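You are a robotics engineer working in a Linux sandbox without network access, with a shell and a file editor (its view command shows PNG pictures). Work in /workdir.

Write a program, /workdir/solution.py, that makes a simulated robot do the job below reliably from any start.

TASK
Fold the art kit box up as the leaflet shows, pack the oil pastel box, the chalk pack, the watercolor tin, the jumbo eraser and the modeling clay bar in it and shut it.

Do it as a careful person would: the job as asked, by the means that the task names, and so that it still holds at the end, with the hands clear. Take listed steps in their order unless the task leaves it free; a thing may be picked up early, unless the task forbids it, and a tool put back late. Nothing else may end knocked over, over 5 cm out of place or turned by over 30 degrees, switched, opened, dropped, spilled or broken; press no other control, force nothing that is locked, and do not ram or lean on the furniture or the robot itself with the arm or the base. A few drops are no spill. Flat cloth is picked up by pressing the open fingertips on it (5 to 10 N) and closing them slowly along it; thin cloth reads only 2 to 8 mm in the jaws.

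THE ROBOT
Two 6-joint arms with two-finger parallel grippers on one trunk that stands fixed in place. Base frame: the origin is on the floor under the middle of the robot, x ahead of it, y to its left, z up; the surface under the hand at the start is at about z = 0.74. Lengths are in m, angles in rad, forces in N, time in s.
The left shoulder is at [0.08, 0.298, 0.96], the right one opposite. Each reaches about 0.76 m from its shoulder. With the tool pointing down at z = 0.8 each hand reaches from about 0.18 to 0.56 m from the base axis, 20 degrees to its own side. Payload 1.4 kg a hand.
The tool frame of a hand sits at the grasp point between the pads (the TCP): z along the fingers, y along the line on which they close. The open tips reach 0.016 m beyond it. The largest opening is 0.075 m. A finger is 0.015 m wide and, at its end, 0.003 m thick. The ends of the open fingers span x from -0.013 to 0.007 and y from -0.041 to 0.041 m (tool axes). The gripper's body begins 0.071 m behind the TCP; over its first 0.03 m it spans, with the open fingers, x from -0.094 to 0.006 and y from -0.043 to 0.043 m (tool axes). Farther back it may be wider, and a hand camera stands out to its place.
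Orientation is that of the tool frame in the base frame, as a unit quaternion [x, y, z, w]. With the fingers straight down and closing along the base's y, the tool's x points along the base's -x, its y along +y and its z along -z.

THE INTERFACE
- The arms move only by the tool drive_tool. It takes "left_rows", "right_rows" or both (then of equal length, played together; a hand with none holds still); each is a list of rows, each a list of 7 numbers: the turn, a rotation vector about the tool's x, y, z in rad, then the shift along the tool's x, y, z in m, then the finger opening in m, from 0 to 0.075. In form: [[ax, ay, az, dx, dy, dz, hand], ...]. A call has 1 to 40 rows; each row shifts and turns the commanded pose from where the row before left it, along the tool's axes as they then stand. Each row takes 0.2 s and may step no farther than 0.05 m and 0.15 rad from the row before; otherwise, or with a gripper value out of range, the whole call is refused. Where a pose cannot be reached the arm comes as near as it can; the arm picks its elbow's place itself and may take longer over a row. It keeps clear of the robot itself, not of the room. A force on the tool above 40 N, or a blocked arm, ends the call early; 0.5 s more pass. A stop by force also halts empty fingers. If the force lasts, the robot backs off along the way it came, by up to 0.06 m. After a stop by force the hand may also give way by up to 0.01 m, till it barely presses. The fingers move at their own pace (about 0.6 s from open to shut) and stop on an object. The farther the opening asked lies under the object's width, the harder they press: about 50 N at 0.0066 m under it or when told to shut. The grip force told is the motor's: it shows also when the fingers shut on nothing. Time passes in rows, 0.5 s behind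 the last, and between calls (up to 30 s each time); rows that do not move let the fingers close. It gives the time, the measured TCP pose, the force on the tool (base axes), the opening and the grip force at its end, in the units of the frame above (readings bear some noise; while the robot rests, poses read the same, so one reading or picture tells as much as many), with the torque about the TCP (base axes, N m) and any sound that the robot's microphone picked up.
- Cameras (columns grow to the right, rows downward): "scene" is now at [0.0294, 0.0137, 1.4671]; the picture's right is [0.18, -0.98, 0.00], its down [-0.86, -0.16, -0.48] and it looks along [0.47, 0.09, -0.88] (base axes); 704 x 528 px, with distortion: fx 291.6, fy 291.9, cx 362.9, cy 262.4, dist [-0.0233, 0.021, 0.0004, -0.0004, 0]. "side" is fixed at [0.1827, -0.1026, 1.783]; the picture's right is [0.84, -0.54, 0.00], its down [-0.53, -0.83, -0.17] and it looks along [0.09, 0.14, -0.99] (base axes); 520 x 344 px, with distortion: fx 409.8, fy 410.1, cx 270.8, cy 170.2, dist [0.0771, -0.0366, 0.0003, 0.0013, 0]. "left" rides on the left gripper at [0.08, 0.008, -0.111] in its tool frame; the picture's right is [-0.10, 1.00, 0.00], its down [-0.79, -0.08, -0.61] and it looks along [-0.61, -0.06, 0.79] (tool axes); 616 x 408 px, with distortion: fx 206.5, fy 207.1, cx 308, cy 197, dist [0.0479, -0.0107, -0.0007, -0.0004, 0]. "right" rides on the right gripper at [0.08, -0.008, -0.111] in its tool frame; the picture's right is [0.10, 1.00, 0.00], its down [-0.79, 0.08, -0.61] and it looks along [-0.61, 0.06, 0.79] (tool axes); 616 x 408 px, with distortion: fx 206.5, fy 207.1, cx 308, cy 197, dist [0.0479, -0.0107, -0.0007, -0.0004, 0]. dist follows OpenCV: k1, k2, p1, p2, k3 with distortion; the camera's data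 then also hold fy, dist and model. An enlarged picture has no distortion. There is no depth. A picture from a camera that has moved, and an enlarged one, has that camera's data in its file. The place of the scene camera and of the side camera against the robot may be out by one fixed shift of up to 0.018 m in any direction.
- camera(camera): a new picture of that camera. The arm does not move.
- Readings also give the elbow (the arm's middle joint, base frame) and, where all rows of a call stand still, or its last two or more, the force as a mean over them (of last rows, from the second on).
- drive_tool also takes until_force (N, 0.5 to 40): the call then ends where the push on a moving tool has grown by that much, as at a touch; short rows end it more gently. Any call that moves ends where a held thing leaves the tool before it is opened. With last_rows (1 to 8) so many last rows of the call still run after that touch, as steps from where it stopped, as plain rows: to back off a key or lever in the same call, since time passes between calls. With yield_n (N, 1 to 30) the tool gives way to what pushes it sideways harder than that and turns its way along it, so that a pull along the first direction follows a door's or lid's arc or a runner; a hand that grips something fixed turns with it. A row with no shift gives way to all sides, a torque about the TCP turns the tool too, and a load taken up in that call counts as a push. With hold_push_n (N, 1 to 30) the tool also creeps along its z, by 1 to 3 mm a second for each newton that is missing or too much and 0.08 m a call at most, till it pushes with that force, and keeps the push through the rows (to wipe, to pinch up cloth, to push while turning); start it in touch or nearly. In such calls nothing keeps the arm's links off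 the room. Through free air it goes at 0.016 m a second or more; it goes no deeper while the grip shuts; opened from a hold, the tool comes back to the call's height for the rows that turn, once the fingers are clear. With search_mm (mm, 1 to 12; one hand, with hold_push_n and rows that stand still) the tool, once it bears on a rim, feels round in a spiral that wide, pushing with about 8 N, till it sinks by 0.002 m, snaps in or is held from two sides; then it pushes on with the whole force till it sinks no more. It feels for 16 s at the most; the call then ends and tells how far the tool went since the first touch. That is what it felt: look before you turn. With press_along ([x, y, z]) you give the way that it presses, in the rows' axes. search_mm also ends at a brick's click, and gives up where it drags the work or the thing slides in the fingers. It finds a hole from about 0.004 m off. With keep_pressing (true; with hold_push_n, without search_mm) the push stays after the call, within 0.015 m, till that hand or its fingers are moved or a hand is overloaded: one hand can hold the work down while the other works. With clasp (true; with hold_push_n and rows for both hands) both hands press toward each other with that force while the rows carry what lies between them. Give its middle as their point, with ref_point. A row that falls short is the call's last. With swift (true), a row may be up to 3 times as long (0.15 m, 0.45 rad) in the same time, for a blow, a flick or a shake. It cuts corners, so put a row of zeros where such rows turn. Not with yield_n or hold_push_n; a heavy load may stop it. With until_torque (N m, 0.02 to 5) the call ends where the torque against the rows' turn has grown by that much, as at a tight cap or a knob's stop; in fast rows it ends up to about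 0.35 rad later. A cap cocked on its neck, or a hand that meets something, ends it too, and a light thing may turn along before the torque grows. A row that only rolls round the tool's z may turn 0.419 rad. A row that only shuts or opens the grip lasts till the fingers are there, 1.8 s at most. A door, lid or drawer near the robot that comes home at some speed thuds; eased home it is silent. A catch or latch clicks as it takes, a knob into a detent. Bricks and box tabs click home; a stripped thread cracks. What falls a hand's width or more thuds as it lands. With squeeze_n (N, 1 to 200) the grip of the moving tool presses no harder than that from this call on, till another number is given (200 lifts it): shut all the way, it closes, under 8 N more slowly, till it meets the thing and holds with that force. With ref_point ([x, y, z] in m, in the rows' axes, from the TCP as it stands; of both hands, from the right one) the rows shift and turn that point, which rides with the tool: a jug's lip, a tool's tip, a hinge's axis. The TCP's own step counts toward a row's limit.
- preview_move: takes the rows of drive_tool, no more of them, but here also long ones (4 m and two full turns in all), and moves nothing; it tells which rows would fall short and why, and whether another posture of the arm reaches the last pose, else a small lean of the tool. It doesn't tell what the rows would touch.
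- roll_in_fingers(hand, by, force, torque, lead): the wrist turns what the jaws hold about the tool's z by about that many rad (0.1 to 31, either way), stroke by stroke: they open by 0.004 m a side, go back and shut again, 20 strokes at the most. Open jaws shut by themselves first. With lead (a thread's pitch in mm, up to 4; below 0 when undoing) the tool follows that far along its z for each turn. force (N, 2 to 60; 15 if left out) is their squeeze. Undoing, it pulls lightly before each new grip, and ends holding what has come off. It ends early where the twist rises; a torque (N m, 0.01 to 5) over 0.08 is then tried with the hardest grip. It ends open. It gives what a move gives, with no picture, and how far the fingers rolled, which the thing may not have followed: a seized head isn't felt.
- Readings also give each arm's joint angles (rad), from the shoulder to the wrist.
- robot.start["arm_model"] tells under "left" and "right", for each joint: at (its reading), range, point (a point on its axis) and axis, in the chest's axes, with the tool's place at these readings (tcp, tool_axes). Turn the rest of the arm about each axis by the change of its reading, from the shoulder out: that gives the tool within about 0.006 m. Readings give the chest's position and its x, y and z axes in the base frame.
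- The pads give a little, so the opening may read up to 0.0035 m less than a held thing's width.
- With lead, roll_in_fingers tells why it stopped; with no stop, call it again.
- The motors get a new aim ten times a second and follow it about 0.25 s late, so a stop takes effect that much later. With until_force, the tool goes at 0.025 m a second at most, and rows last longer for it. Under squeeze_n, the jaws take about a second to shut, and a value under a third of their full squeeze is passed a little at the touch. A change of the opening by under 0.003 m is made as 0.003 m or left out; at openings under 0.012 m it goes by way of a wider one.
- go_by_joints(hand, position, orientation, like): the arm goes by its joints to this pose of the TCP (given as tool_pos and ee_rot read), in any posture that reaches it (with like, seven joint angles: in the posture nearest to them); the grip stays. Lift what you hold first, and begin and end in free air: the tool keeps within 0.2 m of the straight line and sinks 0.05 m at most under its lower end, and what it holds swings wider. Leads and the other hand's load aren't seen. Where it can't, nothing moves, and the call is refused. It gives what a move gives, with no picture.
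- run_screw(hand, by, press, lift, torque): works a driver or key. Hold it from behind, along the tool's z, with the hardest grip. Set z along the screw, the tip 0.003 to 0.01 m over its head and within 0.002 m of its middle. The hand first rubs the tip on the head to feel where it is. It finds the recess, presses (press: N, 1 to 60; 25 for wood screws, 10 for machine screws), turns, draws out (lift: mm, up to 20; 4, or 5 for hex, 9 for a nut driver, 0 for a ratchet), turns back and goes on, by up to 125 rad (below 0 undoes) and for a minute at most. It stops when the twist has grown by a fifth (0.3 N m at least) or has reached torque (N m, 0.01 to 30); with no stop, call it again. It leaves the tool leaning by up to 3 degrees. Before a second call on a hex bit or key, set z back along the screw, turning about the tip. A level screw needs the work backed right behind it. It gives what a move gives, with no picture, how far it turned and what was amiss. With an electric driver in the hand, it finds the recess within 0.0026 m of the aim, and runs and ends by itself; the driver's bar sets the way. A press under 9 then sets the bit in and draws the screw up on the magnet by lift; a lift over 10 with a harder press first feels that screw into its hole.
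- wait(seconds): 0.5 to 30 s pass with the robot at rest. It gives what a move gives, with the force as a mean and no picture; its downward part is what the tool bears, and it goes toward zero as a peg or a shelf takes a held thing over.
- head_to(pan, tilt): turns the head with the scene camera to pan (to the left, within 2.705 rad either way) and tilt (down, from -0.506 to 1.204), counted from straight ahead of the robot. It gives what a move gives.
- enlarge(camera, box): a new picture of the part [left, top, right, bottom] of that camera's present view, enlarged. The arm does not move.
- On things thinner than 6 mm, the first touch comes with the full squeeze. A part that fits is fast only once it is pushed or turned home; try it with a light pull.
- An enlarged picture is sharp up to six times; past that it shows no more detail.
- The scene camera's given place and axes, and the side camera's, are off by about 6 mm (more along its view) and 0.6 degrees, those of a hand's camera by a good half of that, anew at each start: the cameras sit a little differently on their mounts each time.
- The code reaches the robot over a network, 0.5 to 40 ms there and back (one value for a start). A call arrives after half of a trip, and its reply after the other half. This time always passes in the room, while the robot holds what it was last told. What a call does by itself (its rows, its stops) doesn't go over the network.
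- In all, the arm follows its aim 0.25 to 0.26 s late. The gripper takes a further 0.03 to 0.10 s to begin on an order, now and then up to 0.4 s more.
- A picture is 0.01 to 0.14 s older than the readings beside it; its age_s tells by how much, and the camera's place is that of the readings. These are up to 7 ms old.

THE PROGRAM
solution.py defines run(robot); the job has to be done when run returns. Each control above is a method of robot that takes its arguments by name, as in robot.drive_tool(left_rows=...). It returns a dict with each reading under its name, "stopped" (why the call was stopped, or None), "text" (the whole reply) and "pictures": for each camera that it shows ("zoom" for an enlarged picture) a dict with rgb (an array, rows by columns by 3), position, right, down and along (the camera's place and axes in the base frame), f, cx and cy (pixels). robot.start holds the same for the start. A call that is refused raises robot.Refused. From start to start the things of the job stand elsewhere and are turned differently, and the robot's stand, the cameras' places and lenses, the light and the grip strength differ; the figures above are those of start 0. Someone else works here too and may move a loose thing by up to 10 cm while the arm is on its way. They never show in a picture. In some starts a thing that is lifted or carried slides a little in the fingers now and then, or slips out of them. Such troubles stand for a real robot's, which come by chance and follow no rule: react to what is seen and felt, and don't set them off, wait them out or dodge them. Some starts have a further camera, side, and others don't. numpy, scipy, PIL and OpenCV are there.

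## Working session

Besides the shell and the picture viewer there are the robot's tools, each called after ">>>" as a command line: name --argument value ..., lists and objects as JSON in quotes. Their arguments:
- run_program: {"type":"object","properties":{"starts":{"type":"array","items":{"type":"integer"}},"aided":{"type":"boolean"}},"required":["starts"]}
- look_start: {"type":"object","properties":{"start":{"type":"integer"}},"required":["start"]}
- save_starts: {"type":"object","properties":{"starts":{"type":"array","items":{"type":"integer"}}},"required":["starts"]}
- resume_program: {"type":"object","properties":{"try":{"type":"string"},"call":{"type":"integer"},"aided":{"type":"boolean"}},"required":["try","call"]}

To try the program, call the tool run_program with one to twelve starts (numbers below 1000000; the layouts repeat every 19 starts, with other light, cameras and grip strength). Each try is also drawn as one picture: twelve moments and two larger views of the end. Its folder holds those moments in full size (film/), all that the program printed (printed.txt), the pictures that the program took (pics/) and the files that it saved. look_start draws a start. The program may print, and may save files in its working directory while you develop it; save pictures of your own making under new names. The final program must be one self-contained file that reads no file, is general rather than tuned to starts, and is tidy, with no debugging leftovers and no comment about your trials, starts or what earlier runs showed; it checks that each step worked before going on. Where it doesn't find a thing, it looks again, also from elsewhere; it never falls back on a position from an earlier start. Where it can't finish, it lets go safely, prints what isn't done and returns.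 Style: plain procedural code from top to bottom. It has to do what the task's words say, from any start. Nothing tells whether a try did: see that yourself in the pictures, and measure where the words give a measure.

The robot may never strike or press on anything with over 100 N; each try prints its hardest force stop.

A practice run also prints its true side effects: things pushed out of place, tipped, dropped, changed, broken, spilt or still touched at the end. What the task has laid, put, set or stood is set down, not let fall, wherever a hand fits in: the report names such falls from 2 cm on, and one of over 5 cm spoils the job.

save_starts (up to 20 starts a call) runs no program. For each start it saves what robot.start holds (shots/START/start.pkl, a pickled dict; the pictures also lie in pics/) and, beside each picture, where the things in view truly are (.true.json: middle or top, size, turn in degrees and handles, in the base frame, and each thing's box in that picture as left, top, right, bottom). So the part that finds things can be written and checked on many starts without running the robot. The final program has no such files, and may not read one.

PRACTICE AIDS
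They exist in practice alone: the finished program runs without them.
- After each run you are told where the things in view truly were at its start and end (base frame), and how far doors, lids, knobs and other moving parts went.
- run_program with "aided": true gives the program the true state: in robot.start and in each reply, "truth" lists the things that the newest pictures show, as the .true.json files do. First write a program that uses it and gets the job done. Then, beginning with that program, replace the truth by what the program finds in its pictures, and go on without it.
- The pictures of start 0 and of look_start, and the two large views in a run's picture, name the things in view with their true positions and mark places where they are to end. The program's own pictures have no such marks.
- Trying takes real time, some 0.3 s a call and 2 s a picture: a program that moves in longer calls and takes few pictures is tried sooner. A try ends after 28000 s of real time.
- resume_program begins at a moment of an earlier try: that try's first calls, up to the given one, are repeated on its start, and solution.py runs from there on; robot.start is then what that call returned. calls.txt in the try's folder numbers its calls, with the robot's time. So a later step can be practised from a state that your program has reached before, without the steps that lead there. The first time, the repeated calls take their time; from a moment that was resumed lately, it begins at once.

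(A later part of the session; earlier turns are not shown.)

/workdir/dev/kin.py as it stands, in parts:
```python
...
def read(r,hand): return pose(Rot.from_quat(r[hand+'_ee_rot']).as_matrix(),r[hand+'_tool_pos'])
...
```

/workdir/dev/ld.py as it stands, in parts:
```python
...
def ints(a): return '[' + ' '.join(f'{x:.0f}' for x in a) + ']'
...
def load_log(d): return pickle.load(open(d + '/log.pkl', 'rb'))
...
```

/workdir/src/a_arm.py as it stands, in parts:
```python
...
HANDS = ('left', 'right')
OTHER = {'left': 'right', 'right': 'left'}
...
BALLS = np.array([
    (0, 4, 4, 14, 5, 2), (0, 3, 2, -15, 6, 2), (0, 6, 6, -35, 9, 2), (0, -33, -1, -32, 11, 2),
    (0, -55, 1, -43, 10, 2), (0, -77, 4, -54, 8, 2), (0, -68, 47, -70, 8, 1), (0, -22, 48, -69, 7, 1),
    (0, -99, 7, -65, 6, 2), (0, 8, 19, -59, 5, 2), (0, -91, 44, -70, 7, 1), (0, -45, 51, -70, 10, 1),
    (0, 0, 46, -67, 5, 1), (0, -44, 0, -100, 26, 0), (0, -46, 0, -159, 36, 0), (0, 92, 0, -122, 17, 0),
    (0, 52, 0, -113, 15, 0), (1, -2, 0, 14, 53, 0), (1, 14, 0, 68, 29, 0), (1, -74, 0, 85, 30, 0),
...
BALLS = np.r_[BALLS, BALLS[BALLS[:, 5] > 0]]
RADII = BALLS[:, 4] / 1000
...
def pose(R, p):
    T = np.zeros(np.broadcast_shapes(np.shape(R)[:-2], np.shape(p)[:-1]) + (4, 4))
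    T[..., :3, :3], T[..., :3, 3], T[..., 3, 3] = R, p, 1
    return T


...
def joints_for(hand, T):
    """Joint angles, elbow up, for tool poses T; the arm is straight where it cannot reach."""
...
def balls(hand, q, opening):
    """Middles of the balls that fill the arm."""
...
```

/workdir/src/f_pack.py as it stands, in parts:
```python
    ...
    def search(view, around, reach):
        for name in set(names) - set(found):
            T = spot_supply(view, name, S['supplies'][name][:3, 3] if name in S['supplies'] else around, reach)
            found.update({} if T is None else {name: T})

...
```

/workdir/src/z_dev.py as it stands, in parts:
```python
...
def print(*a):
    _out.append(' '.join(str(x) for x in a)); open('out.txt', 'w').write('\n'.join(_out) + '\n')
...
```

```bash
cd /workdir && grep -c "meet the other" runs/105_*/out.txt runs/104_*/out.txt; for s in 4 7 13 10 16 18 6; do echo "#### $s"; grep -v "^look\|^way\|^found" runs/105_start$s/out.txt | awk '/ pack /{exit} {print}' | grep "==\|plan\|rehears\|trouble\|!\|TROUBLE" | cut -c1-190; done
```

```text
runs/105_start0/out.txt:0
runs/105_start10/out.txt:0
runs/105_start13/out.txt:4
runs/105_start14/out.txt:0
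runs/105_start15/out.txt:11
runs/105_start16/out.txt:6
runs/105_start18/out.txt:1
runs/105_start3/out.txt:8
runs/105_start4/out.txt:1
runs/105_start6/out.txt:0
runs/105_start7/out.txt:3
runs/105_start9/out.txt:8
runs/104_start19/out.txt:0
runs/104_start20/out.txt:0
runs/104_start22/out.txt:1
runs/104_start25/out.txt:0
runs/104_start28/out.txt:0
runs/104_start29/out.txt:0
runs/104_start31/out.txt:0
runs/104_start33/out.txt:0
runs/104_start34/out.txt:0
runs/104_start35/out.txt:0
runs/104_start37/out.txt:0
runs/104_start42/out.txt:0
#### 4
== 90.8 far move 0.393 -0.160 4 2s
== 118.8 far {'far': 14} 1s
plan 2.28 right [136 7 16] [[0.21, 0.97, 0.14], [-0.07, 0.16, -0.98]] [-45.  20.   3.] [[0.5, 0.87, -0.0], [0.24, -0.14, -0.96]]
== 157.6 far {'far': 86, 'far front': -28, 'far back': -28} 1s
plan 1.28 right [134 -7 17] [[-0.21, 0.97, -0.14], [-0.07, -0.16, -0.98]] [-45.   0.   3.] [[0.55, 0.81, -0.19], [0.2, -0.35, -0.91]]
== 203.4 near move 0.405 -0.160 -8 13s
== 229.2 near {'near': 14} 2s
plan 3.68 left [-136 23 16] [[0.2, 0.94, -0.26], [0.05, -0.27, -0.96]] [-25.  20.   3.] [[-0.02, 0.95, 0.31], [-0.46, 0.26, -0.85]]
   ! 95 ['left hand out of reach, approached as far as the arm can: row 8 (row 8: the arm would meet the other arm; short by 0.003 m and 0.017 rad)']
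== 260.3 near {'near': 86, 'near front': -28, 'near back': -28} 1s
plan 1.76 left [-136 53 18] [[0.2, 0.94, -0.28], [0.05, -0.29, -0.96]] [20.  0.  3.] [[-0.81, -0.49, -0.31], [0.0, 0.53, -0.85]]
#### 7
== 93.9 far {'far': 14} 1s
plan 2.13 right [136 7 16] [[-0.2, -0.94, -0.26], [-0.05, 0.27, -0.96]] [-10.   0.   3.] [[0.6, 0.7, 0.38], [0.53, 0.0, -0.85]]
== 142.0 far {'far': 86, 'far front': -28, 'far back': -28} 1s
plan 1.49 right [135 -53 15] [[-0.21, -0.97, -0.14], [-0.07, 0.16, -0.98]] [-20.   0.   3.] [[0.9, 0.35, 0.26], [0.28, 0.0, -0.96]]
== 185.3 near move 0.405 -0.100 -8 5s
== 206.3 near {'near': 14} 2s
plan 2.76 left [-136 23 16] [[0.2, 0.94, -0.26], [0.05, -0.27, -0.96]] [-25.  40.   3.] [[-0.02, 0.95, 0.31], [-0.46, 0.26, -0.85]]
rehearsal make_stroke no way for the arms: left hand would fall short: row 10, 11 (row 10: the arm would meet the other arm; short by 0.003 m and 0.017 rad; another posture
trouble: 84 no way for the arms: left hand would fall short: row 10, 11 (row 10: the arm would meet the other arm; short by 0.003 m and 0.017 rad; another posture of the arm reaches the last
== 227.7 near {'near': 14} 4s
plan 3.32 left [-136 -7 16] [[0.2, 0.94, -0.26], [0.05, -0.27, -0.96]] [-25. -20.   3.] [[-0.15, 0.99, 0.06], [-0.41, 0.0, -0.91]]
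   ! 96 ['left hand out of reach, approached as far as the arm can: row 6 (row 6: the arm would meet the other arm; short by 0.003 m and 0.017 rad)']
== 262.1 near {'near': 14} 9s
plan 3.47 left [-136 -7 17] [[0.2, 0.94, -0.26], [0.05, -0.27, -0.96]] [-25.   0.   3.] [[-0.02, 0.95, 0.31], [-0.46, 0.26, -0.85]]
== 300.0 near {'near': 86, 'near front': -28, 'near back': -28} 1s
plan 1.59 left [-136 53 18] [[0.21, 0.97, -0.14], [0.07, -0.16, -0.98]] [ 20. -30.   3.] [[-0.77, -0.63, -0.05], [-0.14, 0.24, -0.96]]
#### 13
== 98.7 far {'near': 14} 2s
plan 3.12 left [-136 -7 16] [[0.21, 0.97, -0.14], [0.07, -0.16, -0.98]] [-25.   0.   3.] [[-0.91, -0.41, 0.09], [-0.32, 0.56, -0.77]]
rehearsal make_stroke no way for the arms: left hand would fall short: row 6, 7, 8, 9, 10, 11 (row 6: the arm would meet the other arm; short by 0.009 m and 0.017 rad; anot
trouble: 50 no way for the arms: left hand would fall short: row 6, 7, 8, 9, 10, 11 (row 6: the arm would meet the other arm; short by 0.009 m and 0.017 rad; another posture of the arm reach
== 125.9 far {'near': 14} 2s
plan 3.46 left [-136 -7 16] [[0.21, 0.97, -0.14], [0.07, -0.16, -0.98]] [-25.   0.   3.] [[-0.91, -0.41, 0.09], [-0.32, 0.56, -0.77]]
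rehearsal make_stroke no way for the arms: left hand would fall short: row 6, 7, 8, 9, 10, 11 (row 6: the arm would meet the other arm; short by 0.011 m and 0.017 rad; anot
trouble: 57 no way for the arms: left hand would fall short: row 6, 7, 8, 9, 10, 11 (row 6: the arm would meet the other arm; short by 0.011 m and 0.017 rad; another posture of the arm reach
== 141.7 far {'near': 14} 3s
plan 4.12 left [-136 -7 16] [[0.2, 0.94, -0.26], [0.05, -0.27, -0.96]] [-25.   0.   3.] [[-0.91, -0.41, 0.09], [-0.32, 0.56, -0.77]]
== 166.5 far move 0.372 -0.140 -21 6s
== 195.2 far {'far': 14} 2s
plan 2.77 right [136 37 16] [[-0.21, -0.97, -0.14], [-0.07, 0.16, -0.98]] [-45.  20.   3.] [[0.68, 0.61, 0.4], [0.35, 0.2, -0.91]]
== 231.6 far {'far': 86, 'far front': -28, 'far back': -28} 1s
plan 0.96 right [134 7 18] [[-0.21, -0.97, -0.14], [-0.07, 0.16, -0.98]] [-70.   0.   3.] [[0.18, 0.98, -0.11], [0.07, -0.12, -0.99]]
== 273.9 near move 0.409 -0.120 -8 14s
== 301.2 near {'near': 14} 2s
plan 2.64 left [-136 23 17] [[0.2, 0.94, -0.26], [0.05, -0.27, -0.96]] [-25.  20.   3.] [[-0.02, 0.95, 0.31], [-0.46, 0.26, -0.85]]
== 331.8 near {'near': 14} 8s
plan 2.95 left [-136 -7 16] [[0.2, 0.94, -0.26], [0.05, -0.27, -0.96]] [-25.   0.   3.] [[-0.08, 0.97, 0.25], [-0.35, 0.2, -0.91]]
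== 369.1 near {'near': 86, 'near front': -28, 'near back': -28} 1s
plan 1.41 left [-136 23 15] [[0.21, 0.97, -0.14], [0.07, -0.16, -0.98]] [70.  0.  3.] [[-0.17, 0.98, 0.13], [-0.07, 0.12, -0.99]]
#### 10
== 96.8 far {'far': 14} 0s
plan 1.64 right [136 7 16] [[-0.21, -0.97, -0.14], [-0.07, 0.16, -0.98]] [-45.   0.   3.] [[0.2, 0.98, -0.09], [0.24, -0.14, -0.96]]
== 137.8 far {'far': 86, 'far front': -28, 'far back': -28} 1s
plan 1.06 right [134 7 19] [[-0.21, -0.97, -0.14], [-0.07, 0.16, -0.98]] [-20.   0.   3.] [[0.22, 0.97, -0.13], [0.35, -0.2, -0.91]]
== 179.3 near move 0.405 -0.220 0 11s
== 204.2 near move 0.368 -0.260 -28 11s
== 228.8 near {'near': 14} 5s
plan 5.66 left [-136 53 16] [[-0.21, -0.97, 0.14], [0.07, -0.16, -0.98]] [10. 40.  3.] [[-0.16, -0.99, 0.05], [-0.28, 0.0, -0.96]]
== 260.9 near {'near': 14} 8s
plan 4.95 left [-136 53 16] [[-0.21, -0.97, 0.14], [0.07, -0.16, -0.98]] [-25.  60.   3.] [[-0.5, -0.87, 0.0], [-0.46, 0.26, -0.85]]
== 295.5 near move 0.393 -0.220 8 6s
== 317.2 near {'near': 86, 'near front': -28, 'near back': -28} 1s
plan 2.68 right [-132 -23 24] [[-0.21, 0.97, 0.14], [0.07, 0.16, -0.98]] [20. 30.  3.] [[0.73, 0.48, -0.49], [-0.26, -0.46, -0.85]]
#### 16
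== 95.7 far {'far': 14} 1s
plan 1.12 right [136 7 16] [[-0.21, -0.97, -0.14], [-0.07, 0.16, -0.98]] [-10.   0.   3.] [[-0.31, 0.87, 0.38], [0.26, 0.46, -0.85]]
== 139.9 far {'far': 86, 'far front': -28, 'far back': -28} 1s
plan 1.0 right [135 7 13] [[-0.21, -0.97, -0.14], [-0.07, 0.16, -0.98]] [-70.   0.   3.] [[-0.5, 0.87, 0.0], [0.35, 0.2, -0.91]]
== 169.6 near move 0.405 -0.100 -8 13s
== 208.1 near {'near': 14} 2s
plan 3.55 left [-136 -7 16] [[0.2, 0.94, -0.26], [0.05, -0.27, -0.96]] [-25.  20.   3.] [[-0.02, 0.95, 0.31], [-0.46, 0.26, -0.85]]
rehearsal make_stroke no way for the arms: left hand would fall short: row 10, 11 (row 10: the arm would meet the other arm; short by 0.004 m and 0.017 rad; another posture
trouble: 84 no way for the arms: left hand would fall short: row 10, 11 (row 10: the arm would meet the other arm; short by 0.004 m and 0.017 rad; another posture of the arm reaches the last
== 229.5 near {'near': 14} 15s
plan 3.61 right [-136 37 13] [[0.2, -0.94, -0.26], [0.05, 0.27, -0.96]] [-25.  60.   3.] [[-0.91, 0.41, 0.09], [-0.32, -0.56, -0.77]]
rehearsal make_stroke no way for the arms: right hand would fall short: row 7, 8, 9, 10, 11 (row 7: the arm would meet the other arm; short by 0.01 m and 0.017 rad; another
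trouble: 91 no way for the arms: right hand would fall short: row 7, 8, 9, 10, 11 (row 7: the arm would meet the other arm; short by 0.01 m and 0.017 rad; another posture of the arm reaches 
== 258.7 near move 0.405 -0.100 -20 13s
== 285.1 near {'near': 14} 1s
plan 2.07 left [-136 23 16] [[0.2, 0.94, -0.26], [0.05, -0.27, -0.96]] [-25.  20.   3.] [[-0.37, 0.9, 0.23], [-0.53, 0.0, -0.85]]
rehearsal make_stroke no way for the arms: left hand would fall short: row 7, 8, 9, 10, 11 (row 7: the arm would meet the other arm; short by 0.009 m and 0.017 rad; another
trouble: 104 no way for the arms: left hand would fall short: row 7, 8, 9, 10, 11 (row 7: the arm would meet the other arm; short by 0.009 m and 0.017 rad; another posture of the arm reaches
== 305.7 near move 0.405 -0.080 -20 14s
== 334.1 near {'near': 14} 13s
plan 2.73 left [-136 -7 16] [[-0.21, -0.97, 0.14], [0.07, -0.16, -0.98]] [-25.   0.   3.] [[-0.92, 0.24, 0.3], [-0.2, 0.35, -0.91]]
== 379.1 near {'near': 86, 'near front': -28, 'near back': -28} 1s
plan 1.58 left [-136 23 17] [[-0.21, -0.97, 0.14], [0.07, -0.16, -0.98]] [20.  0.  3.] [[-0.95, -0.29, -0.13], [0.0, 0.41, -0.91]]
#### 18
== 89.9 far {'near': 14} 1s
plan 2.93 left [-136 -7 16] [[0.21, 0.97, -0.14], [0.07, -0.16, -0.98]] [10.  0.  3.] [[-0.92, -0.39, 0.08], [-0.26, 0.46, -0.85]]
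== 125.6 far {'near': 86, 'near front': -28, 'near back': -28} 1s
plan 1.15 left [-135 -7 17] [[0.21, 0.97, -0.14], [0.07, -0.16, -0.98]] [20.  0.  3.] [[-0.81, -0.58, -0.09], [-0.32, 0.56, -0.77]]
== 161.2 far move 0.401 -0.100 -8 4s
== 181.5 far {'far': 14} 1s
plan 3.72 right [136 -23 16] [[-0.2, -0.94, -0.26], [-0.05, 0.27, -0.96]] [-45.   0.   3.] [[0.5, 0.87, -0.0], [0.12, -0.07, -0.99]]
trouble: 85 stopped in row 5 (right hand): the arm was blocked (hand on something outside); the commanded pose is now the measured one
   ! 86 ['left hand out of reach, approached as far as the arm can: row 5 (row 5: the arm would meet the other arm; short by 0.014 m and 0.0 rad)']
== 215.9 far {'far': 14} 6s
plan 4.42 right [136 -23 15] [[-0.2, -0.94, -0.26], [-0.05, 0.27, -0.96]] [-45.   0.   3.] [[0.52, 0.84, -0.13], [0.14, -0.24, -0.96]]
== 255.4 far {'far': 86, 'far front': -28, 'far back': -28} 1s
plan 1.55 right [134 -67 16] [[-0.21, 0.97, -0.14], [-0.07, -0.16, -0.98]] [-70.   0.   3.] [[0.17, 0.99, 0.02], [0.14, 0.0, -0.99]]
#### 6
== 110.9 far {'far': 14} 1s
plan 3.29 right [136 53 16] [[-0.21, 0.97, -0.14], [-0.07, -0.16, -0.98]] [-45.  60.   3.] [[0.77, 0.64, -0.02], [0.07, -0.12, -0.99]]
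== 164.8 far {'far': 86, 'far front': -28, 'far back': -28} 1s
plan 1.41 right [135 7 16] [[-0.21, -0.97, -0.14], [-0.07, 0.16, -0.98]] [-20.  30.   3.] [[0.5, 0.87, -0.0], [0.35, -0.2, -0.91]]
== 204.2 near move 0.343 -0.180 -24 3s
== 220.7 near move 0.343 -0.220 -24 5s
== 238.8 near {'near': 14} 4s
plan 6.76 left [-136 53 16] [[-0.21, -0.97, 0.14], [0.07, -0.16, -0.98]] [-25.  40.   3.] [[-0.37, -0.9, 0.23], [-0.53, 0.0, -0.85]]
== 269.7 near {'near': 86, 'near front': -28, 'near back': -28} 5s
plan 2.2 left [-135 53 17] [[-0.2, -0.94, 0.28], [0.05, -0.29, -0.96]] [20.  0.  3.] [[-1.0, 0.0, 0.0], [0.0, 0.14, -0.99]]
```

```bash
cd /workdir && cat > dev/meet.py <<'E'
exec(open('/workdir/dev/ld.py').read())
import re
# hits from the drive calls: reconstruct the told poses at the row which met the other arm
def rows_to_poses(T, rows):
    out = []
    for r in rows:
        T = T @ pose(Rotation.from_rotvec(r[:3]).as_matrix(), r[3:6]); out.append(T)
    return out
def pair(TL, TR, wl, wr):
    a = balls('left', joints_for('left', TL), wl); b = balls('right', joints_for('right', TR), wr)
    d = cdist(a, b) - RADII[:, None] - RADII + 0.008; k = np.argsort(d.ravel())[:3]
    return [(round(1000 * d.ravel()[x]), BALLS[x // len(b)].astype(int).tolist(), BALLS[x % len(b)].astype(int).tolist()) for x in k]
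if __name__ == '__main__':
  for d in sorted(glob.glob('/workdir/runs/105_*')):
    L = load_log(d)
    for i, e in enumerate(L):
        m = re.search(r'(left|right) hand out of reach.*?row (\d+): the arm would meet the other arm; short by ([\d.]+)', e['r'].get('text', ''))
        if m and e['name'] == 'drive_tool':
            k = int(m[2]) - 1; P = {}; W = {}
            for h in HANDS:
                rows = e['kw'].get(h + '_rows'); T0 = L[i - 1]['S']['told'][h]
                P[h] = rows_to_poses(T0, rows)[k] if rows else T0; W[h] = rows[k][6] if rows else L[i - 1]['S']['aim'][h]['w']
            print(d[-8:], i, m[1], m[2], m[3], pair(P['left'], P['right'], W['left'], W['right']))
            rel = np.linalg.inv(P[OTHER[m[1]]]) @ P[m[1]]
            print('     mover tcp in other tool', ints(rel[:3, 3] * 1000), 'x', rel[:3, 0].round(2), 'z', rel[:3, 2].round(2))
E
python3 dev/meet.py | cut -c1-260
```

```text
_start15 61 left 4 0.007 [(15, [1, -84, 19, 79, 18, 1], [2, -2, 0, 6, 70, 0]), (24, [1, -74, 0, 85, 30, 0], [2, -2, 0, 6, 70, 0]), (25, [1, -68, 0, 53, 36, 0], [2, -2, 0, 6, 70, 0])]
     mover tcp in other tool [61 -64 -126] x [0.86 0.49 0.13] z [-0.49  0.73  0.48]
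_start15 110 left 3 0.005 [(9, [1, -68, 0, 53, 36, 0], [2, -2, 0, 6, 70, 0]), (11, [1, -84, 19, 79, 18, 1], [2, -2, 0, 6, 70, 0]), (21, [1, -74, 0, 85, 30, 0], [2, -2, 0, 6, 70, 0])]
     mover tcp in other tool [37 -49 -116] x [0.86 0.49 0.1 ] z [-0.44  0.65  0.62]
_start18 86 left 5 0.014 [(-16, [1, -68, 0, 53, 36, 0], [2, -2, 0, 6, 70, 0]), (-9, [1, -39, 14, 23, 22, 1], [2, -2, 0, 6, 70, 0]), (-4, [1, -2, 0, 14, 53, 0], [2, -2, 0, 6, 70, 0])]
     mover tcp in other tool [3 190 -52] x [-0.91 -0.34  0.26] z [ 0.33 -0.17  0.93]
5_start3 76 left 5 0.005 [(-19, [1, -68, 0, 53, 36, 0], [2, -2, 0, 6, 70, 0]), (-10, [1, -2, 0, 14, 53, 0], [2, -2, 0, 6, 70, 0]), (-7, [1, -39, 14, 23, 22, 1], [2, -2, 0, 6, 70, 0])]
     mover tcp in other tool [7 -198 -67] x [ 0.54  0.82 -0.2 ] z [0.09 0.18 0.98]
5_start3 78 right 2 0.011 [(-18, [1, -68, 0, 53, 36, 0], [2, -2, 0, 6, 70, 0]), (-13, [1, -2, 0, 14, 53, 0], [2, -2, 0, 6, 70, 0]), (-10, [1, -39, 14, 23, 22, 1], [2, -2, 0, 6, 70, 0])]
     mover tcp in other tool [183 128 3] x [ 0.55 -0.83  0.07] z [-0.14 -0.01  0.99]
5_start3 79 left 1 0.024 [(142, [1, -2, 0, 14, 53, 0], [3, 0, 0, 110, 58, 0]), (143, [1, -2, 0, 14, 53, 0], [3, 0, 0, 170, 62, 0]), (148, [1, -68, 0, 53, 36, 0], [3, 0, 0, 110, 58, 0])]
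     mover tcp in other tool [-101 317 216] x [-0.96  0.03  0.29] z [ 0.28 -0.11  0.95]
5_start4 95 left 8 0.003 [(10, [1, -68, 0, 53, 36, 0], [2, -2, 0, 6, 70, 0]), (11, [1, -84, 19, 79, 18, 1], [2, -2, 0, 6, 70, 0]), (19, [1, -74, 0, 85, 30, 0], [2, -2, 0, 6, 70, 0])]
     mover tcp in other tool [48 -43 -119] x [0.85 0.51 0.12] z [-0.48  0.67  0.57]
5_start7 96 left 6 0.003 [(10, [1, -68, 0, 53, 36, 0], [2, -2, 0, 6, 70, 0]), (12, [1, -84, 19, 79, 18, 1], [2, -2, 0, 6, 70, 0]), (17, [1, -84, 19, 79, 18, 1], [2, -60, 0, 120, 37, 0])]
     mover tcp in other tool [23 -44 -112] x [0.9  0.43 0.05] z [-0.36  0.68  0.64]
5_start9 116 left 6 0.004 [(13, [1, -68, 0, 53, 36, 0], [2, -2, 0, 6, 70, 0]), (15, [1, -84, 19, 79, 18, 1], [2, -60, 0, 120, 37, 0]), (16, [1, -74, 0, 85, 30, 0], [2, -60, 0, 120, 37, 0])]
     mover tcp in other tool [24 -42 -120] x [0.88 0.47 0.06] z [-0.39  0.66  0.64]
5_start9 142 left 5 0.003 [(19, [1, -84, 19, 79, 18, 1], [2, -2, 0, 6, 70, 0]), (26, [1, -68, 0, 53, 36, 0], [2, -2, 0, 6, 70, 0]), (28, [1, -74, 0, 85, 30, 0], [2, -2, 0, 6, 70, 0])]
     mover tcp in other tool [42 -54 -122] x [0.88 0.46 0.12] z [-0.46  0.75  0.49]
```

```bash
cd /workdir && for s in 0 4 6 7 10 13 14 16 18 3; do echo "#### $s"; grep -A6 "^plan [0-9.]* left \[-136 .*" runs/105_start$s/out.txt | grep " feel \| push \| fold \| off " | grep -v "w3[0-9]\|w40" | cut -c1-150; done; grep -B1 -A3 "arm was blocked" runs/105_start18/out.txt | cut -c1-200
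```

```text
#### 0
83 feel |l [-173 29 2] e[-0 -1 2] F[-0 0 -4] w75 |r [-25 20 6] e[-0 -0 4] F[-0 -0 -19] w0 |box [-8 1 1] -16 0 
84 push |l [-165 31 1] e[-2 1 -0] F[10 1 -1] w75 |r [-27 19 5] e[-2 -1 3] F[-6 -0 -18] w0 |box [-6 0 1] -16 0 
85 fold |l [-160 31 26] e[-9 1 -11] F[12 2 2] w75 |r [-27 19 6] e[-2 -1 3] F[-6 -0 -18] w0 |box [-6 0 1] -16 0 near=29
87 off |l [-171 30 16] e[-1 -0 -5] F[0 1 3] w75 |r [-27 18 10] e[-2 -2 -2] F[0 0 0] w0 |box [-6 0 1] -16 0 near=9
95 push |l [-162 60 1] e[1 -0 1] F[5 -0 -1] w75 |r [43 -29 3] e[-2 1 1] F[-3 -1 -13] w0 |box [-7 0 1] -16 0 
#### 4
93 feel |l [-177 30 4] e[-4 -0 4] F[0 -0 -5] w75 |r [-27 19 5] e[-2 -1 3] F[0 0 -18] w0 |box [5 2 1] -6 0 
94 push |l [-163 33 2] e[1 3 -1] F[9 -0 -1] w75 |r [-29 19 5] e[-4 -1 4] F[-6 -0 -18] w0 |box [5 2 1] -6 0 
95 fold |l [-156 34 26] e[-6 4 -13] F[10 2 5] w75 |r [-29 19 5] e[-4 -1 3] F[-6 -0 -18] w0 |box [5 2 1] -6 0 near=27
97 off |l [-172 30 17] e[-2 0 -5] F[-1 1 5] w75 |r [-31 18 7] e[-6 -2 -4] F[1 -1 1] w0 |box [4 3 2] -6 0 near=8
107 push |l [-161 62 2] e[2 2 1] F[5 -0 -1] w75 |r [20 1 3] e[-0 1 2] F[-3 -0 -14] w0 |box [4 3 1] -6 0 
#### 6
94 feel |l [-175 60 3] e[-2 0 3] F[0 -0 -5] w75 |r [-30 35 5] e[-5 -5 2] F[1 1 -17] w0 |box [10 7 1] -24 0 
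95 push |l [-164 65 1] e[-0 5 -0] F[10 -1 -3] w75 |r [-30 36 4] e[-5 -4 2] F[-4 1 -16] w0 |box [11 8 1] -24 0 
96 fold |l [-157 66 30] e[-6 6 -8] F[11 0 -1] w75 |r [-30 36 4] e[-5 -4 2] F[-4 1 -17] w0 |box [11 8 1] -24 0 near=31
98 off |l [-171 62 18] e[-0 2 -3] F[-0 0 1] w75 |r [-30 36 8] e[-5 -4 -4] F[1 1 3] w0 |box [11 8 1] -24 0 near=10
#### 7
94 feel |l [-174 -0 3] e[-1 -0 3] F[-0 -0 -6] w75 |r [-26 -20 3] e[-1 0 1] F[0 -0 -17] w0 |box [1 -5 1] -8 0 
95 push |l [-164 3 1] e[-0 3 -0] F[9 -1 -3] w75 |r [-28 -21 2] e[-3 -1 1] F[-6 -1 -17] w0 |box [1 -5 1] -8 0 
96 fold |l [-163 3 14] e[-13 3 -24] F[10 4 13] w75 |r [-28 -21 2] e[-3 -1 1] F[-6 -1 -17] w0 |box [1 -5 1] -8 0 near=14
98 off |l [-175 -10 11] e[-5 -10 -10] F[-1 4 9] w75 |r [-27 -21 9] e[-2 -1 -3] F[1 0 1] w0 |box [1 -5 1] -8 0 near=0
108 feel |l [-173 -0 2] e[-1 -0 1] F[-0 -0 -5] w75 |r [-27 2 5] e[-2 2 4] F[0 -1 -18] w0 |box [1 -5 1] -8 0 
109 push |l [-164 3 1] e[-0 3 -0] F[9 -0 -2] w75 |r [-29 1 5] e[-4 1 4] F[-6 -1 -18] w0 |box [1 -5 1] -8 0 
110 fold |l [-160 3 23] e[-9 3 -14] F[11 2 5] w75 |r [-29 1 5] e[-4 1 4] F[-6 -1 -18] w0 |box [1 -5 1] -8 0 near=24
112 off |l [-172 -1 16] e[-2 -1 -6] F[-1 1 5] w75 |r [-27 2 11] e[-2 2 -1] F[0 -1 0] w0 |box [1 -4 1] -8 0 near=6
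120 push |l [-162 56 1] e[1 -4 -0] F[5 0 -0] w75 |r [20 -29 2] e[-0 1 0] F[-3 -0 -13] w0 |box [2 -4 1] -8 0 near=5
#### 10
92 feel |l [-177 59 1] e[-4 -1 1] F[0 1 -3] w75 |r [8 37 5] e[-2 -3 1] F[-0 1 -17] w0 |box [3 -9 1] -30 0 
93 push |l [-166 66 -1] e[-2 6 -1] F[9 -1 -1] w75 |r [9 38 5] e[-1 -2 2] F[-6 1 -16] w0 |box [3 -9 1] -30 0 
94 fold |l [-73 63 49] e[78 3 13] F[3 -1 -3] w75 |r [9 38 5] e[-1 -2 2] F[-7 1 -17] w0 |box [3 -9 1] -30 0 near=5
96 off |l [-171 62 16] e[-1 2 -3] F[-0 0 1] w75 |r [8 37 12] e[-2 -3 -2] F[0 1 1] w0 |box [3 -9 1] -30 0 
104 feel |l [-175 59 1] e[-3 -1 1] F[0 1 -3] w75 |r [-27 58 6] e[-2 -2 2] F[-0 0 -17] w0 |box [3 -9 1] -30 0 
105 push |l [-166 65 -1] e[-2 5 -1] F[9 -1 -1] w75 |r [-25 58 6] e[-0 -2 2] F[-6 1 -17] w0 |box [3 -9 1] -30 0 
106 fold |l [-148 65 36] e[3 5 -0] F[10 -1 -2] w75 |r [-25 58 5] e[-0 -2 2] F[-6 1 -17] w0 |box [3 -9 1] -30 0 near=50
108 off |l [-174 61 15] e[-4 1 -5] F[0 0 1] w75 |r [-31 56 12] e[-6 -4 -2] F[1 -0 1] w0 |box [3 -9 1] -30 0 near=22
#### 13
67 feel |l [-176 -1 3] e[-3 -1 3] F[0 -0 -5] w75 |r [-27 1 7] e[-2 1 4] F[1 1 -18] w0 |box [13 -1 1] -22 0 
68 push |l [-166 5 2] e[-2 5 0] F[10 -1 -3] w75 |r [-28 1 6] e[-3 1 3] F[-5 0 -18] w0 |box [13 -1 1] -22 0 
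69 fold |l [-85 -0 43] e[65 -0 5] F[2 1 3] w75 |r [-28 1 6] e[-3 1 3] F[-5 0 -18] w0 |box [14 -0 1] -22 0 
71 off |l [-172 2 17] e[-2 2 -5] F[-0 -0 1] w75 |r [-34 -1 10] e[-9 -1 -3] F[1 -1 1] w0 |box [14 -0 1] -22 0 
119 feel |l [-174 32 -2] e[-1 2 -3] F[-0 -0 -3] w75 |r [-28 22 8] e[-3 2 4] F[1 -0 -18] w0 |box [13 -3 1] -9 0 
120 push |l [-168 37 -3] e[-4 7 -0] F[10 -1 -2] w75 |r [-30 22 8] e[-5 2 4] F[-5 -1 -17] w0 |box [13 -3 1] -9 0 
121 fold |l [-160 38 18] e[-10 8 -16] F[11 1 3] w75 |r [-29 22 7] e[-4 2 3] F[-5 -1 -17] w0 |box [16 -3 1] -9 0 near=15
123 off |l [-170 33 13] e[0 3 -4] F[-0 0 2] w74 |r [-34 19 12] e[-9 -1 -2] F[1 -1 1] w0 |box [15 -3 1] -9 0 near=0
131 feel |l [-174 2 -2] e[-1 2 -2] F[-0 -0 -3] w75 |r [-27 1 7] e[-2 1 3] F[1 0 -17] w0 |box [13 -2 1] -9 0 
132 push |l [-165 5 -3] e[-1 5 -0] F[9 -1 -2] w75 |r [-29 1 6] e[-4 1 2] F[-5 -0 -17] w0 |box [13 -2 1] -9 0 
133 fold |l [-160 6 22] e[-9 6 -11] F[11 0 1] w75 |r [-29 1 6] e[-4 1 2] F[-5 -0 -17] w0 |box [14 -2 1] -9 0 near=26
135 off |l [-173 2 13] e[-2 2 -4] F[0 -0 0] w74 |r [-33 -1 11] e[-8 -1 -3] F[1 -1 2] w0 |box [13 -2 1] -9 0 near=9
143 push |l [-170 34 -2] e[-7 4 -0] F[5 -0 -1] w75 |r [67 -0 5] e[-3 -0 1] F[-3 0 -12] w0 |box [13 -3 1] -9 0 
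#### 14
59 feel |l [-174 6 -4] e[-1 6 -4] F[-0 -0 -3] w75 |r [4 -21 1] e[-6 -1 -2] F[1 -0 -18] w0 |box [6 12 1] -7 0 
60 push |l [-164 3 -5] e[0 3 -0] F[9 0 -1] w75 |r [5 -20 1] e[-5 0 -2] F[-5 -1 -18] w0 |box [6 12 1] -7 0 
61 fold |l [-156 3 23] e[-6 3 -9] F[11 1 2] w75 |r [6 -20 1] e[-4 0 -2] F[-5 -1 -18] w0 |box [6 12 1] -7 0 near=31
63 off |l [-171 2 11] e[-1 2 -4] F[0 -0 1] w75 |r [3 -21 7] e[-7 -1 -6] F[1 -1 1] w0 |box [6 12 1] -7 0 near=12
#### 16
121 feel |l [-174 0 3] e[-2 0 3] F[-0 0 -5] w74 |r [-30 1 3] e[-5 1 3] F[1 -1 -17] w0 |box [-8 0 1] -19 0 
122 push |l [-165 -0 1] e[-2 -0 -1] F[10 1 -1] w75 |r [-31 -1 3] e[-6 -1 2] F[-6 -2 -16] w0 |box [-8 0 1] -19 0 
123 fold |l [-159 0 27] e[-9 0 -11] F[11 3 2] w75 |r [-31 -1 2] e[-6 -1 2] F[-6 -2 -16] w0 |box [-8 0 1] -19 0 near=29
125 off |l [-172 -1 17] e[-2 -1 -4] F[0 1 4] w74 |r [-31 -1 5] e[-6 -1 -6] F[1 -1 2] w0 |box [-8 0 1] -19 0 near=9
133 push |l [-164 30 2] e[-1 -0 1] F[5 -0 -2] w75 |r [14 1 1] e[-6 1 0] F[-3 -1 -11] w0 |box [-9 -1 1] -19 0 
#### 18
53 feel |l [-173 -2 2] e[-1 -2 2] F[0 0 -6] w75 |r [9 1 2] e[-1 1 -1] F[1 -0 -18] w0 |box [7 8 1] -27 0 
54 push |l [-165 2 1] e[-1 2 -0] F[9 -0 -1] w75 |r [5 2 1] e[-5 2 -2] F[-5 -1 -17] w0 |box [7 8 1] -27 0 
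55 fold |l [-157 2 28] e[-7 2 -9] F[11 0 1] w75 |r [6 2 1] e[-4 2 -2] F[-5 -1 -17] w0 |box [8 8 1] -27 0 near=32
57 off |l [-171 1 18] e[-0 1 -2] F[-0 -0 1] w75 |r [5 -1 11] e[-5 -1 -2] F[1 -0 1] w0 |box [7 8 2] -27 0 near=11
#### 3
118 feel |l [-177 1 1] e[-4 1 1] F[0 -0 -4] w74 |r [-28 3 6] e[-3 3 5] F[2 -0 -18] w0 |box [20 1 1] -14 0 
119 push |l [-169 8 1] e[-6 8 1] F[10 -2 -3] w75 |r [-31 3 5] e[-6 3 4] F[-4 -1 -18] w0 |box [20 1 1] -14 0 
120 fold |l [-129 0 19] e[0 0 0] F[0 0 0] w74 |r [-28 5 8] e[0 0 0] F[0 0 0] w0 |box [22 2 2] -14 0 
138 feel |l [-174 -0 1] e[-1 -0 0] F[0 -0 -4] w75 |r [10 -18 3] e[-0 2 2] F[2 0 -19] w0 |box [21 -2 1] -5 0 
139 push |l [-164 7 0] e[-1 7 0] F[9 -1 -2] w75 |r [7 -16 3] e[-3 4 2] F[-4 -1 -18] w0 |box [21 -2 1] -5 0 
140 fold |l [-157 9 27] e[-6 9 -8] F[11 -0 0] w75 |r [8 -16 3] e[-2 4 2] F[-4 -1 -18] w0 |box [21 -2 1] -5 0 near=31
142 off |l [-173 3 14] e[-2 3 -5] F[0 0 1] w75 |r [7 -20 8] e[-3 -0 -3] F[0 -0 1] w0 |box [21 -2 1] -5 0 near=12
TROUBLE could not fold near
85 push |l [-45 1 3] e[0 0 0] F[0 0 0] w0 |r [135 -20 1] e[0 0 0] F[0 0 0] w75 |box [10 4 1] -7 0 
trouble: 85 stopped in row 5 (right hand): the arm was blocked (hand on something outside); the commanded pose is now the measured one
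   ! 86 ['left hand out of reach, approached as far as the arm can: row 5 (row 5: the arm would meet the other arm; short by 0.014 m and 0.0 rad)']
86 let_go |l [-48 2 25] e[3 -2 -33] F[-4 1 8] w8 |r [127 -23 1] e[-8 -3 0] F[1 0 -1] w75 |box [9 4 1] -7 0 
87 let_go |l [-48 2 25] e[3 -1 -33] F[-4 1 8] w8 |r [126 -35 51] e[-10 -3 -3] F[2 1 -4] w75 |box [7 4 2] -7 0 
```

```bash
cd /workdir && cat src/f_pack.py
```

```text
# ---------------------------------------------------------------- sliding things over the table

def drag(spots, shift, push):
    """Press the shut fingers on one of these spots and draw what lies under them along by `shift` (box frame)."""
    ways, cloud = [], box_cloud(S['angles'])
    for hand in HANDS:
        options = holds(hand, spots, -push * Z, cloud)
        for k in range(0, len(options['cost']), len(options['cost']) // 120 + 1):
            spot, R = options['spot'][k] + S['floor'][hand] * Z, options['R'][k]
            pull = push * (0.4 * unit(shift) - Z)
            ways.append((options['cost'][k], hand, dict(
                near=[stop(spot + 14 * Z, R)], land=[stop(spot + z * Z, R) for z in (9, 6.5, 4, 1.5, -1)],
                pull=[stop(spot, R, force=-push * Z), stop(spot, R, force=pull), stop(spot + shift, R, force=pull)],
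                leave=[stop(spot + shift, R, force=-push * Z), stop(spot + shift, R), stop(spot + shift + 15 * Z, R)])))
    _, hand, way, _ = reachable(ways)[0]
    travel({hand: way['near'][0], OTHER[hand]: parked(OTHER[hand])})
    rehearse({hand: way['land'] + way['pull']})
    move(hand, *way['land'], *way['pull'], *way['leave'], step=8)


def carry_box(goal):
    """Take the box by a side wall and slide it to this place."""
    shifts = [between(S['box'], goal, t) @ np.linalg.inv(S['box']) for t in np.linspace(0, 1.08, 6)]

    def stops(hand, side, along, v, slant):
        point = on_panel(side, ((SIDE_U + 29) * (1 if side == 'far' else -1), v)) + S['floor'][hand] * Z
        grip = stop(point, axes(swing(slant, -Z, -along), swing(slant, along, -Z)))
        way = [dict(grip, T=shift @ grip['T']) for shift in shifts]
        return dict(near=[raised(grip, 45, 40)], take=[raised(grip, 0, 40)] + [grip] * 4, slide=way,
                    leave=[raised(way[-1], 0, 30)] * 3 + [raised(way[-1], 45, 30)])

    def with_lid(cost, hand, stops, c):
        ends = np.array([c[0, 1], carry(np.linalg.inv(shifts[-1]), c[0, -2])])
        return cost + 200 * max(0.015 - (lid.query(ends)[0] - RADII).min(), 0)

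    lid = box_cloud(S['angles'], names=('lid', 'flap', 'far wing', 'near wing'))
    ways = reachable([(abs(slant - 10) / 20 + abs(v) / 40, hand, stops(hand, side, along, v, slant))
                      for side in ('far', 'near') if S['angles'][side] > 70 for hand in HANDS
                      for along in (V, -V) for v in (-20, 0, 20) for slant in (-10, 0, 10, 20, 30)])
    _, hand, way, _ = min(ways, key=lambda way: with_lid(*way))
    travel({hand: way['near'][0], OTHER[hand]: parked(OTHER[hand])})
    rehearse({hand: way['take'] + way['slide']})
    move(hand, *way['take'], *way['slide'], *way['leave'], step=15)


def has_wall():
    return max(S['angles']['far'], S['angles']['near']) > 70


def move_box(goal):
    if has_wall():
        carry_box(goal)
    else:
        drag([(u, v, CARD, np.hypot(u, v + 70) / 80) for u in (-40, 0) for v in (-70, -30, 10)], in_box(goal[:3, 3]), 8)
    S['box'] = goal


def place_costs(places, best):
    """How unfit these places (x, y, degrees) are for the box: off the best one, or too near the other things."""
    boxes = pose(turn(2, np.radians(places[:, 2])), places * [1, 1, 0] + TABLE * Z)
    rim = carry(frames_for(angle_row())[RIM_PANEL], RIM)[::3]
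    points = carry(boxes[:, None], rim / 1000)
    costs = np.linalg.norm((places - best) / [0.025, 0.04, 10], axis=1) + 200 * np.maximum(0.015 - leaflet_gap(points).min(1), 0)
    if S['supplies']:
        mat = np.concatenate([carry(T, grid(span(0.07, 0.02), span(0.02, 0.02), [0])) for T in S['supplies'].values()])
        gaps = cKDTree(mat[:, :2]).query(points[:, rim[:, 2] < 40, :2], distance_upper_bound=0.05)[0].min(1)
        costs += 200 * np.maximum((0.03 if S['angles']['top'] < 25 else 0.015) - gaps, 0) + 15 * (gaps < 0.01)
    return boxes, costs


def best_plan(planner, names, best, moves):
    """The plan for folding one of these creases, and the place where the box should lie for it."""
    here = S['box']
    now = np.array([*here[:2, 3], np.degrees(np.arctan2(here[1, 0], here[0, 0]))])
    places = np.r_[[now], grid(np.arange(max(0.33, S['first x'] - 0.09), 0.47, 0.0125), np.arange(-0.26, -0.06, 0.02),
                               np.arange(-36, 13, 4.) if has_wall() else now[2:])]
    boxes, costs = place_costs(places, best)
    costs[1:] += (1.5 if has_wall() else 5) + 2 * moves + whim(len(costs) - 1) - S['failures']
    found, tried = (np.inf,), []
    for k in np.argsort(costs):
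        if costs[k] + 1.5 > found[0] or len(tried) >= (10 if found[0] < np.inf else 40):
            break
        if k == 0 or all(np.abs((places[k] - other) / [0.02, 0.03, 7]).max() > 1 for other in tried):
            tried.append(places[k])
            S['box'] = boxes[k]
            for name in names:
                with suppress(Trouble):
                    plan = planner(name)
                    found = min(found, (costs[k] + plan['cost'], plan, boxes[k] if k else None), key=lambda f: f[0])
                    if plan['cost'] < 2.5:
                        break
    S['box'] = here
    if len(found) == 1:
        raise NoPosture('no posture found')
    return found[1:]


# ---------------------------------------------------------------- packing

MAT = 5.0
# Length, width and height; hue and its leeway; range of saturation; the squeeze that it takes; its place and way in the box.
SUPPLIES = {
    'chalk pack': dict(size=(85, 44, 21), hue=(130, 45), saturation=(0.12, 1), squeeze=12, slot=(38, -15), way=U),
    'watercolor tin': dict(size=(100, 40, 17), hue=(222, 22), saturation=(0.24, 1), squeeze=12, slot=(36, 38), way=U),
    'modeling clay bar': dict(size=(75, 28, 20), hue=(32, 24), saturation=(0.42, 1), squeeze=6, slot=(22, -62), way=U),
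    'oil pastel box': dict(size=(90, 50, 18), hue=(288, 48), saturation=(0.15, 1), squeeze=12, slot=(-58, -28), way=V),
    'jumbo eraser': dict(size=(62, 26, 18), hue=(352, 30), saturation=(0.1, 0.66), squeeze=6, slot=(-56, 45), way=U)}


def likeness(view, name):
    """How much each pixel looks like a thing's colour, or like white print or glare on it."""
    def disc(mm):
        return cv2.getStructuringElement(cv2.MORPH_ELLIPSE, (int(mm * view['scale']) | 1,) * 2)

    hue, saturation, value = cv2.split(cv2.cvtColor(view['rgb'].astype(np.float32), cv2.COLOR_RGB2HSV))
    (middle, leeway), (least, most) = SUPPLIES[name]['hue'], SUPPLIES[name]['saturation']
    like = np.prod(np.clip([3 - 3 * np.abs((hue - middle + 180) % 360 - 180) / leeway, (saturation - least) / 0.1,
                            (most - saturation) / 0.1 + 1, (saturation * value - 12) / 12], 0, 1), 0)
    like = cv2.morphologyEx(like, cv2.MORPH_OPEN, disc(1.5))
    pale = np.clip((value * (1 - saturation) - 150) / 60, 0, 0.7)
    return cv2.morphologyEx(np.maximum(like, np.minimum(pale, cv2.dilate(like, disc(12)))), cv2.MORPH_CLOSE, disc(15))


def spot_supply(view, name, around, reach):
    """The pose (x along its length) of this thing near a point of the room, or None: a patch of its colour
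    and shape, with white print on it and nothing gaudy around it."""
    half = np.array(SUPPLIES[name]['size']) / 2000
    origin = pose(np.eye(3), [*around[:2], TABLE + MAT / 1000 + half[2]])
    like, white, gaudy = likeness(view, name), view['rgb'].min(2).astype(float), np.ptp(view['rgb'], axis=2).astype(float)
    sharp = cv2.GaussianBlur(like, (0, 0), 1.2 * view['scale'])
    ends, sides = (grid([-1, 1], [-0.7, -0.25, 0.25, 0.7])[:, k] for k in ([0, 1], [1, 0]))

    def ring(mm, level):
        return np.c_[np.r_[ends, sides] * half[:2] + mm / 1000 * np.trunc(np.r_[ends, sides]), np.full(16, level * half[2])]

    def seen(image, rows, *points):
        spots = pixels(view, carry(slid(origin, rows)[:, None], np.concatenate(points)), view['eye'])
        return np.where(((spots > 0) & (spots < image.shape[::-1])).all(-1), sample(image, spots), 0.4)

    def fit(rows):
        like = seen(sharp, rows, ring(-9, 1), ring(-2.5, 1), ring(2.5, 1), ring(2.5, -1)).reshape(-1, 4, 4, 4)
        steps = like[:, :2].mean((1, 3)) - like[:, 2:].min(1).mean(2)
        return (steps.mean(1) + np.minimum(steps.min(1), 0.5)) / 1.5

    places = span(1000 * reach, 5)
    rows = grid(places, places, [0])
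    plan = seen(sharp, rows, [half * Z]).reshape(len(places), -1)
    blobs = gaussian_filter(plan, 95 * half[0]) - 0.7 * gaussian_filter(plan, 190 * half[0])
    rows = rows[np.argsort(-(blobs * (blobs == maximum_filter(blobs, 7))).ravel())[:7]]
    for steps in (grid(span(12, 6), span(12, 6), span(84, 12)), *[k * grid(*[span(2, 1)] * 3) for k in (3, 2, 1)]):
        rows = np.array([best_of(row + steps, fit) for row in rows])
    lettering = np.diff(np.percentile(seen(white, rows, grid(span(0.8, 0.1), span(0.8, 0.2), [1]) * half), [30, 92], 1), axis=0)[0]
    beside = seen(gaudy, rows, ring(5, 1), ring(5, -1)).reshape(-1, 2, 4, 4).min(1).mean(2).max(1)
    merits = fit(rows) - np.maximum(50 - lettering, 0) / 150 - np.maximum(beside - 45, 0) / 100 - np.hypot(*rows.T[:2]) / 2500
    k = merits.argmax()
    return slid(origin, rows[k]) if merits[k] > 0.55 else None


def find_supplies(names, elsewhere):
    """Look for these things with the head's camera and, if need be, with the left hand's from several sides."""
    def search(view, around, reach):
        for name in set(names) - set(found):
            T = spot_supply(view, name, S['supplies'][name][:3, 3] if name in S['supplies'] else around, reach)
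            found.update({} if T is None else {name: T})

    found, around = {}, np.array([0.42, 0.2, TABLE])
    search(take_view('scene', around + grid([-0.27, 0.3], [-0.45, 0.3], [0])), around, 0.32)
    if len(found) >= 2:
        around = np.median([T[:3, 3] for T in found.values()], 0)
    for x in (0.22, 0.4, 0.6) * elsewhere:
        if len(found) < len(names):
            area = grid([x - 0.06, x, x + 0.06], around[1] + span(0.1, 0.05), [TABLE])
            tips = grid([0.25, 0.33, 0.41, 0.49], [around[1], around[1] + 0.08], [TABLE + 0.15])
            with suppress(Trouble):
                travel({'left': view_stops('left', tips, area, 1)[0]})
                search(take_view('left', np.r_[area - 0.06 * (U + V), area + 0.06 * (U + V)]), area.mean(0), 0.2)
    S['supplies'].update(found)
    return found


def lies_in_box(name):
    length, width, _ = SUPPLIES[name]['size']
    corners = in_box(carry(S['supplies'][name], grid([-length, length], [-width, width], [0]) / 2000))
    return np.all(np.abs(corners[:, :2]) < [SIDE_U + 2, FRONT_V + 2])


def packing_stops(hand, name, middle, length, slot, slant, lean):
    """Take a thing (its middle's place under it, the way of its length) across its width and set it on its slot."""
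    width = SUPPLIES[name]['size'][1]

    def at(foot, along, w, up=0, leaning=0, press=0):
        down = swing(leaning, swing(slant, -Z, -along), np.cross(Z, along))
        low = 4 + abs(np.sin(np.radians(leaning))) * width / 2
        return stop(foot + (low + up + S['floor'][hand]) * Z, axes(down, swing(slant, along, -Z)), w, -press * Z)

    place, wide = np.array([*SUPPLIES[name]['slot'], CARD]), min(width + 22, 75)
    over = [at(middle, length, 0, 80), at(place, slot, 0, 80)]
    q = np.linspace(*[joints_for(hand, p['T']) for p in over], 12)[1:-1]
    across = [dict(over[0], T=pose(turn(2, np.arctan2(*T[1::-1, 1]) - np.arctan2(*over[0]['T'][1::-1, 1]))
                                   @ over[0]['T'][:3, :3], [*T[:2, 3], over[0]['T'][2, 3]])) for T in tool_at(hand, q)]
    return dict(near=[at(middle, length, 75, 45, lean)], down=[at(middle, length, wide, 30, lean), at(middle, length, wide, 0, lean)],
                grip=[at(middle, length, 0, 0, lean)], lift=[at(middle, length, 0, 15, lean), over[0]],
                across=across + over[1:], lower=[at(place, slot, 0, 8)], land=[at(place, slot, 0, -2), at(place, slot, 0, -2, press=2)],
                leave=[at(place, slot, width + 5, -1)] * 4 + [at(place, slot, width + 5, 25), at(place, slot, width + 5, 66)])


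def packing_way(name):
    """The hand and its way for packing a thing; an awkward one only when drawing the thing nearer has failed."""
    T = np.linalg.inv(S['box']) @ S['supplies'][name]
    middle = T[:3, 3] * [1000, 1000, 0] + MAT * Z
    leans = np.degrees(np.arcsin(span(10, 5) / SUPPLIES[name]['size'][1]))
    cost, hand, way, _ = reachable([(slant / 30 + abs(lean) / 5 + (hand == 'right'), hand,
                                     packing_stops(hand, name, middle, a * T[:3, 0], b * SUPPLIES[name]['way'], slant, lean))
                                    for hand in HANDS for a in (1, -1) for b in (1, -1) for slant in (0, 10, 20, 28)
                                    for lean in leans])[0]
    if cost > 2.5 + 2 * S['failures']:
        raise NoPosture(f'the {name} is hard to reach')
    return hand, way


def pack(name):
    """Go over a thing, look at it closely, take it and set it in the box."""
    hand, way = packing_way(name)
    for _ in range(3):
        if distance(S['aim'][hand]['T'], way['near'][0]['T'])[0] > 0.01:
            travel({hand: way['near'][0], OTHER[hand]: parked(OTHER[hand])})
        before = S['supplies'][name]
        T = spot_supply(take_view(hand, carry(before, grid([-0.08, 0.07], [-0.1, 0.1], [0]))), name, before[:3, 3], 0.13)
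        if T is None and name not in S['missed']:
            S['missed'].add(name)
            raise Trouble(f'the {name} is not where it was')
        if T is None:
            break
        S['supplies'][name] = T
        hand, way = packing_way(name)
        if np.all(np.array(distance(S['aim'][hand]['T'], way['near'][0]['T'])) < [0.02, 0.25]):
            break
    rehearse({hand: [p for stage in ('near', 'down', 'lift', 'across', 'land') for p in way[stage]]})
    move(hand, *way['near'], *way['down'], step=10)
    move(hand, *way['grip'], rest=7, squeeze_n=SUPPLIES[name]['squeeze'])
    if abs(1000 * S['reading'][hand + '_gripper_width'] - SUPPLIES[name]['size'][1]) > 10:
        raise Trouble(f'no hold on the {name}')
    move(hand, *way['lift'], *way['across'], *way['lower'], holding=True, step=20)
    move(hand, *way['land'], holding=True, step=3)
    if S['reading'][hand + '_gripper_width'] < 0.012:
        raise Trouble(f'the {name} has slipped out')
    if fingertip(hand)[2] > 35:
        move(hand, *way['across'][::-1], *way['lift'][::-1], *way['grip'], holding=True, step=12)
        raise Trouble(f'something is in the way of the {name}')
    move(hand, *way['leave'], step=12, squeeze_n=200)
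    S['supplies'][name] = S['box'] @ pose(axes(Z, SUPPLIES[name]['way']), np.array([*SUPPLIES[name]['slot'], CARD]) / 1000)
    S['packed'].add(name)


def draw_in(name):
    """Draw a thing that lies too far off, or too near the stand, toward the middle of the left hand's reach."""
    T = S['supplies'][name]
    way = T[:3, 1] * np.sign(T[0, 1] * (0.4 - T[0, 3])) @ S['box'][:3, :3]
    top = in_box(T[:3, 3]) * [1, 1, 0] + (MAT + SUPPLIES[name]['size'][2]) * Z
    drag([(*(top + d * SUPPLIES[name]['size'][1] * way), 3 * d) for d in (0, 0.2, 0.35)],
         np.clip(1300 * abs(T[0, 3] - 0.4) - 150, 60, 140) * way, 6)
```

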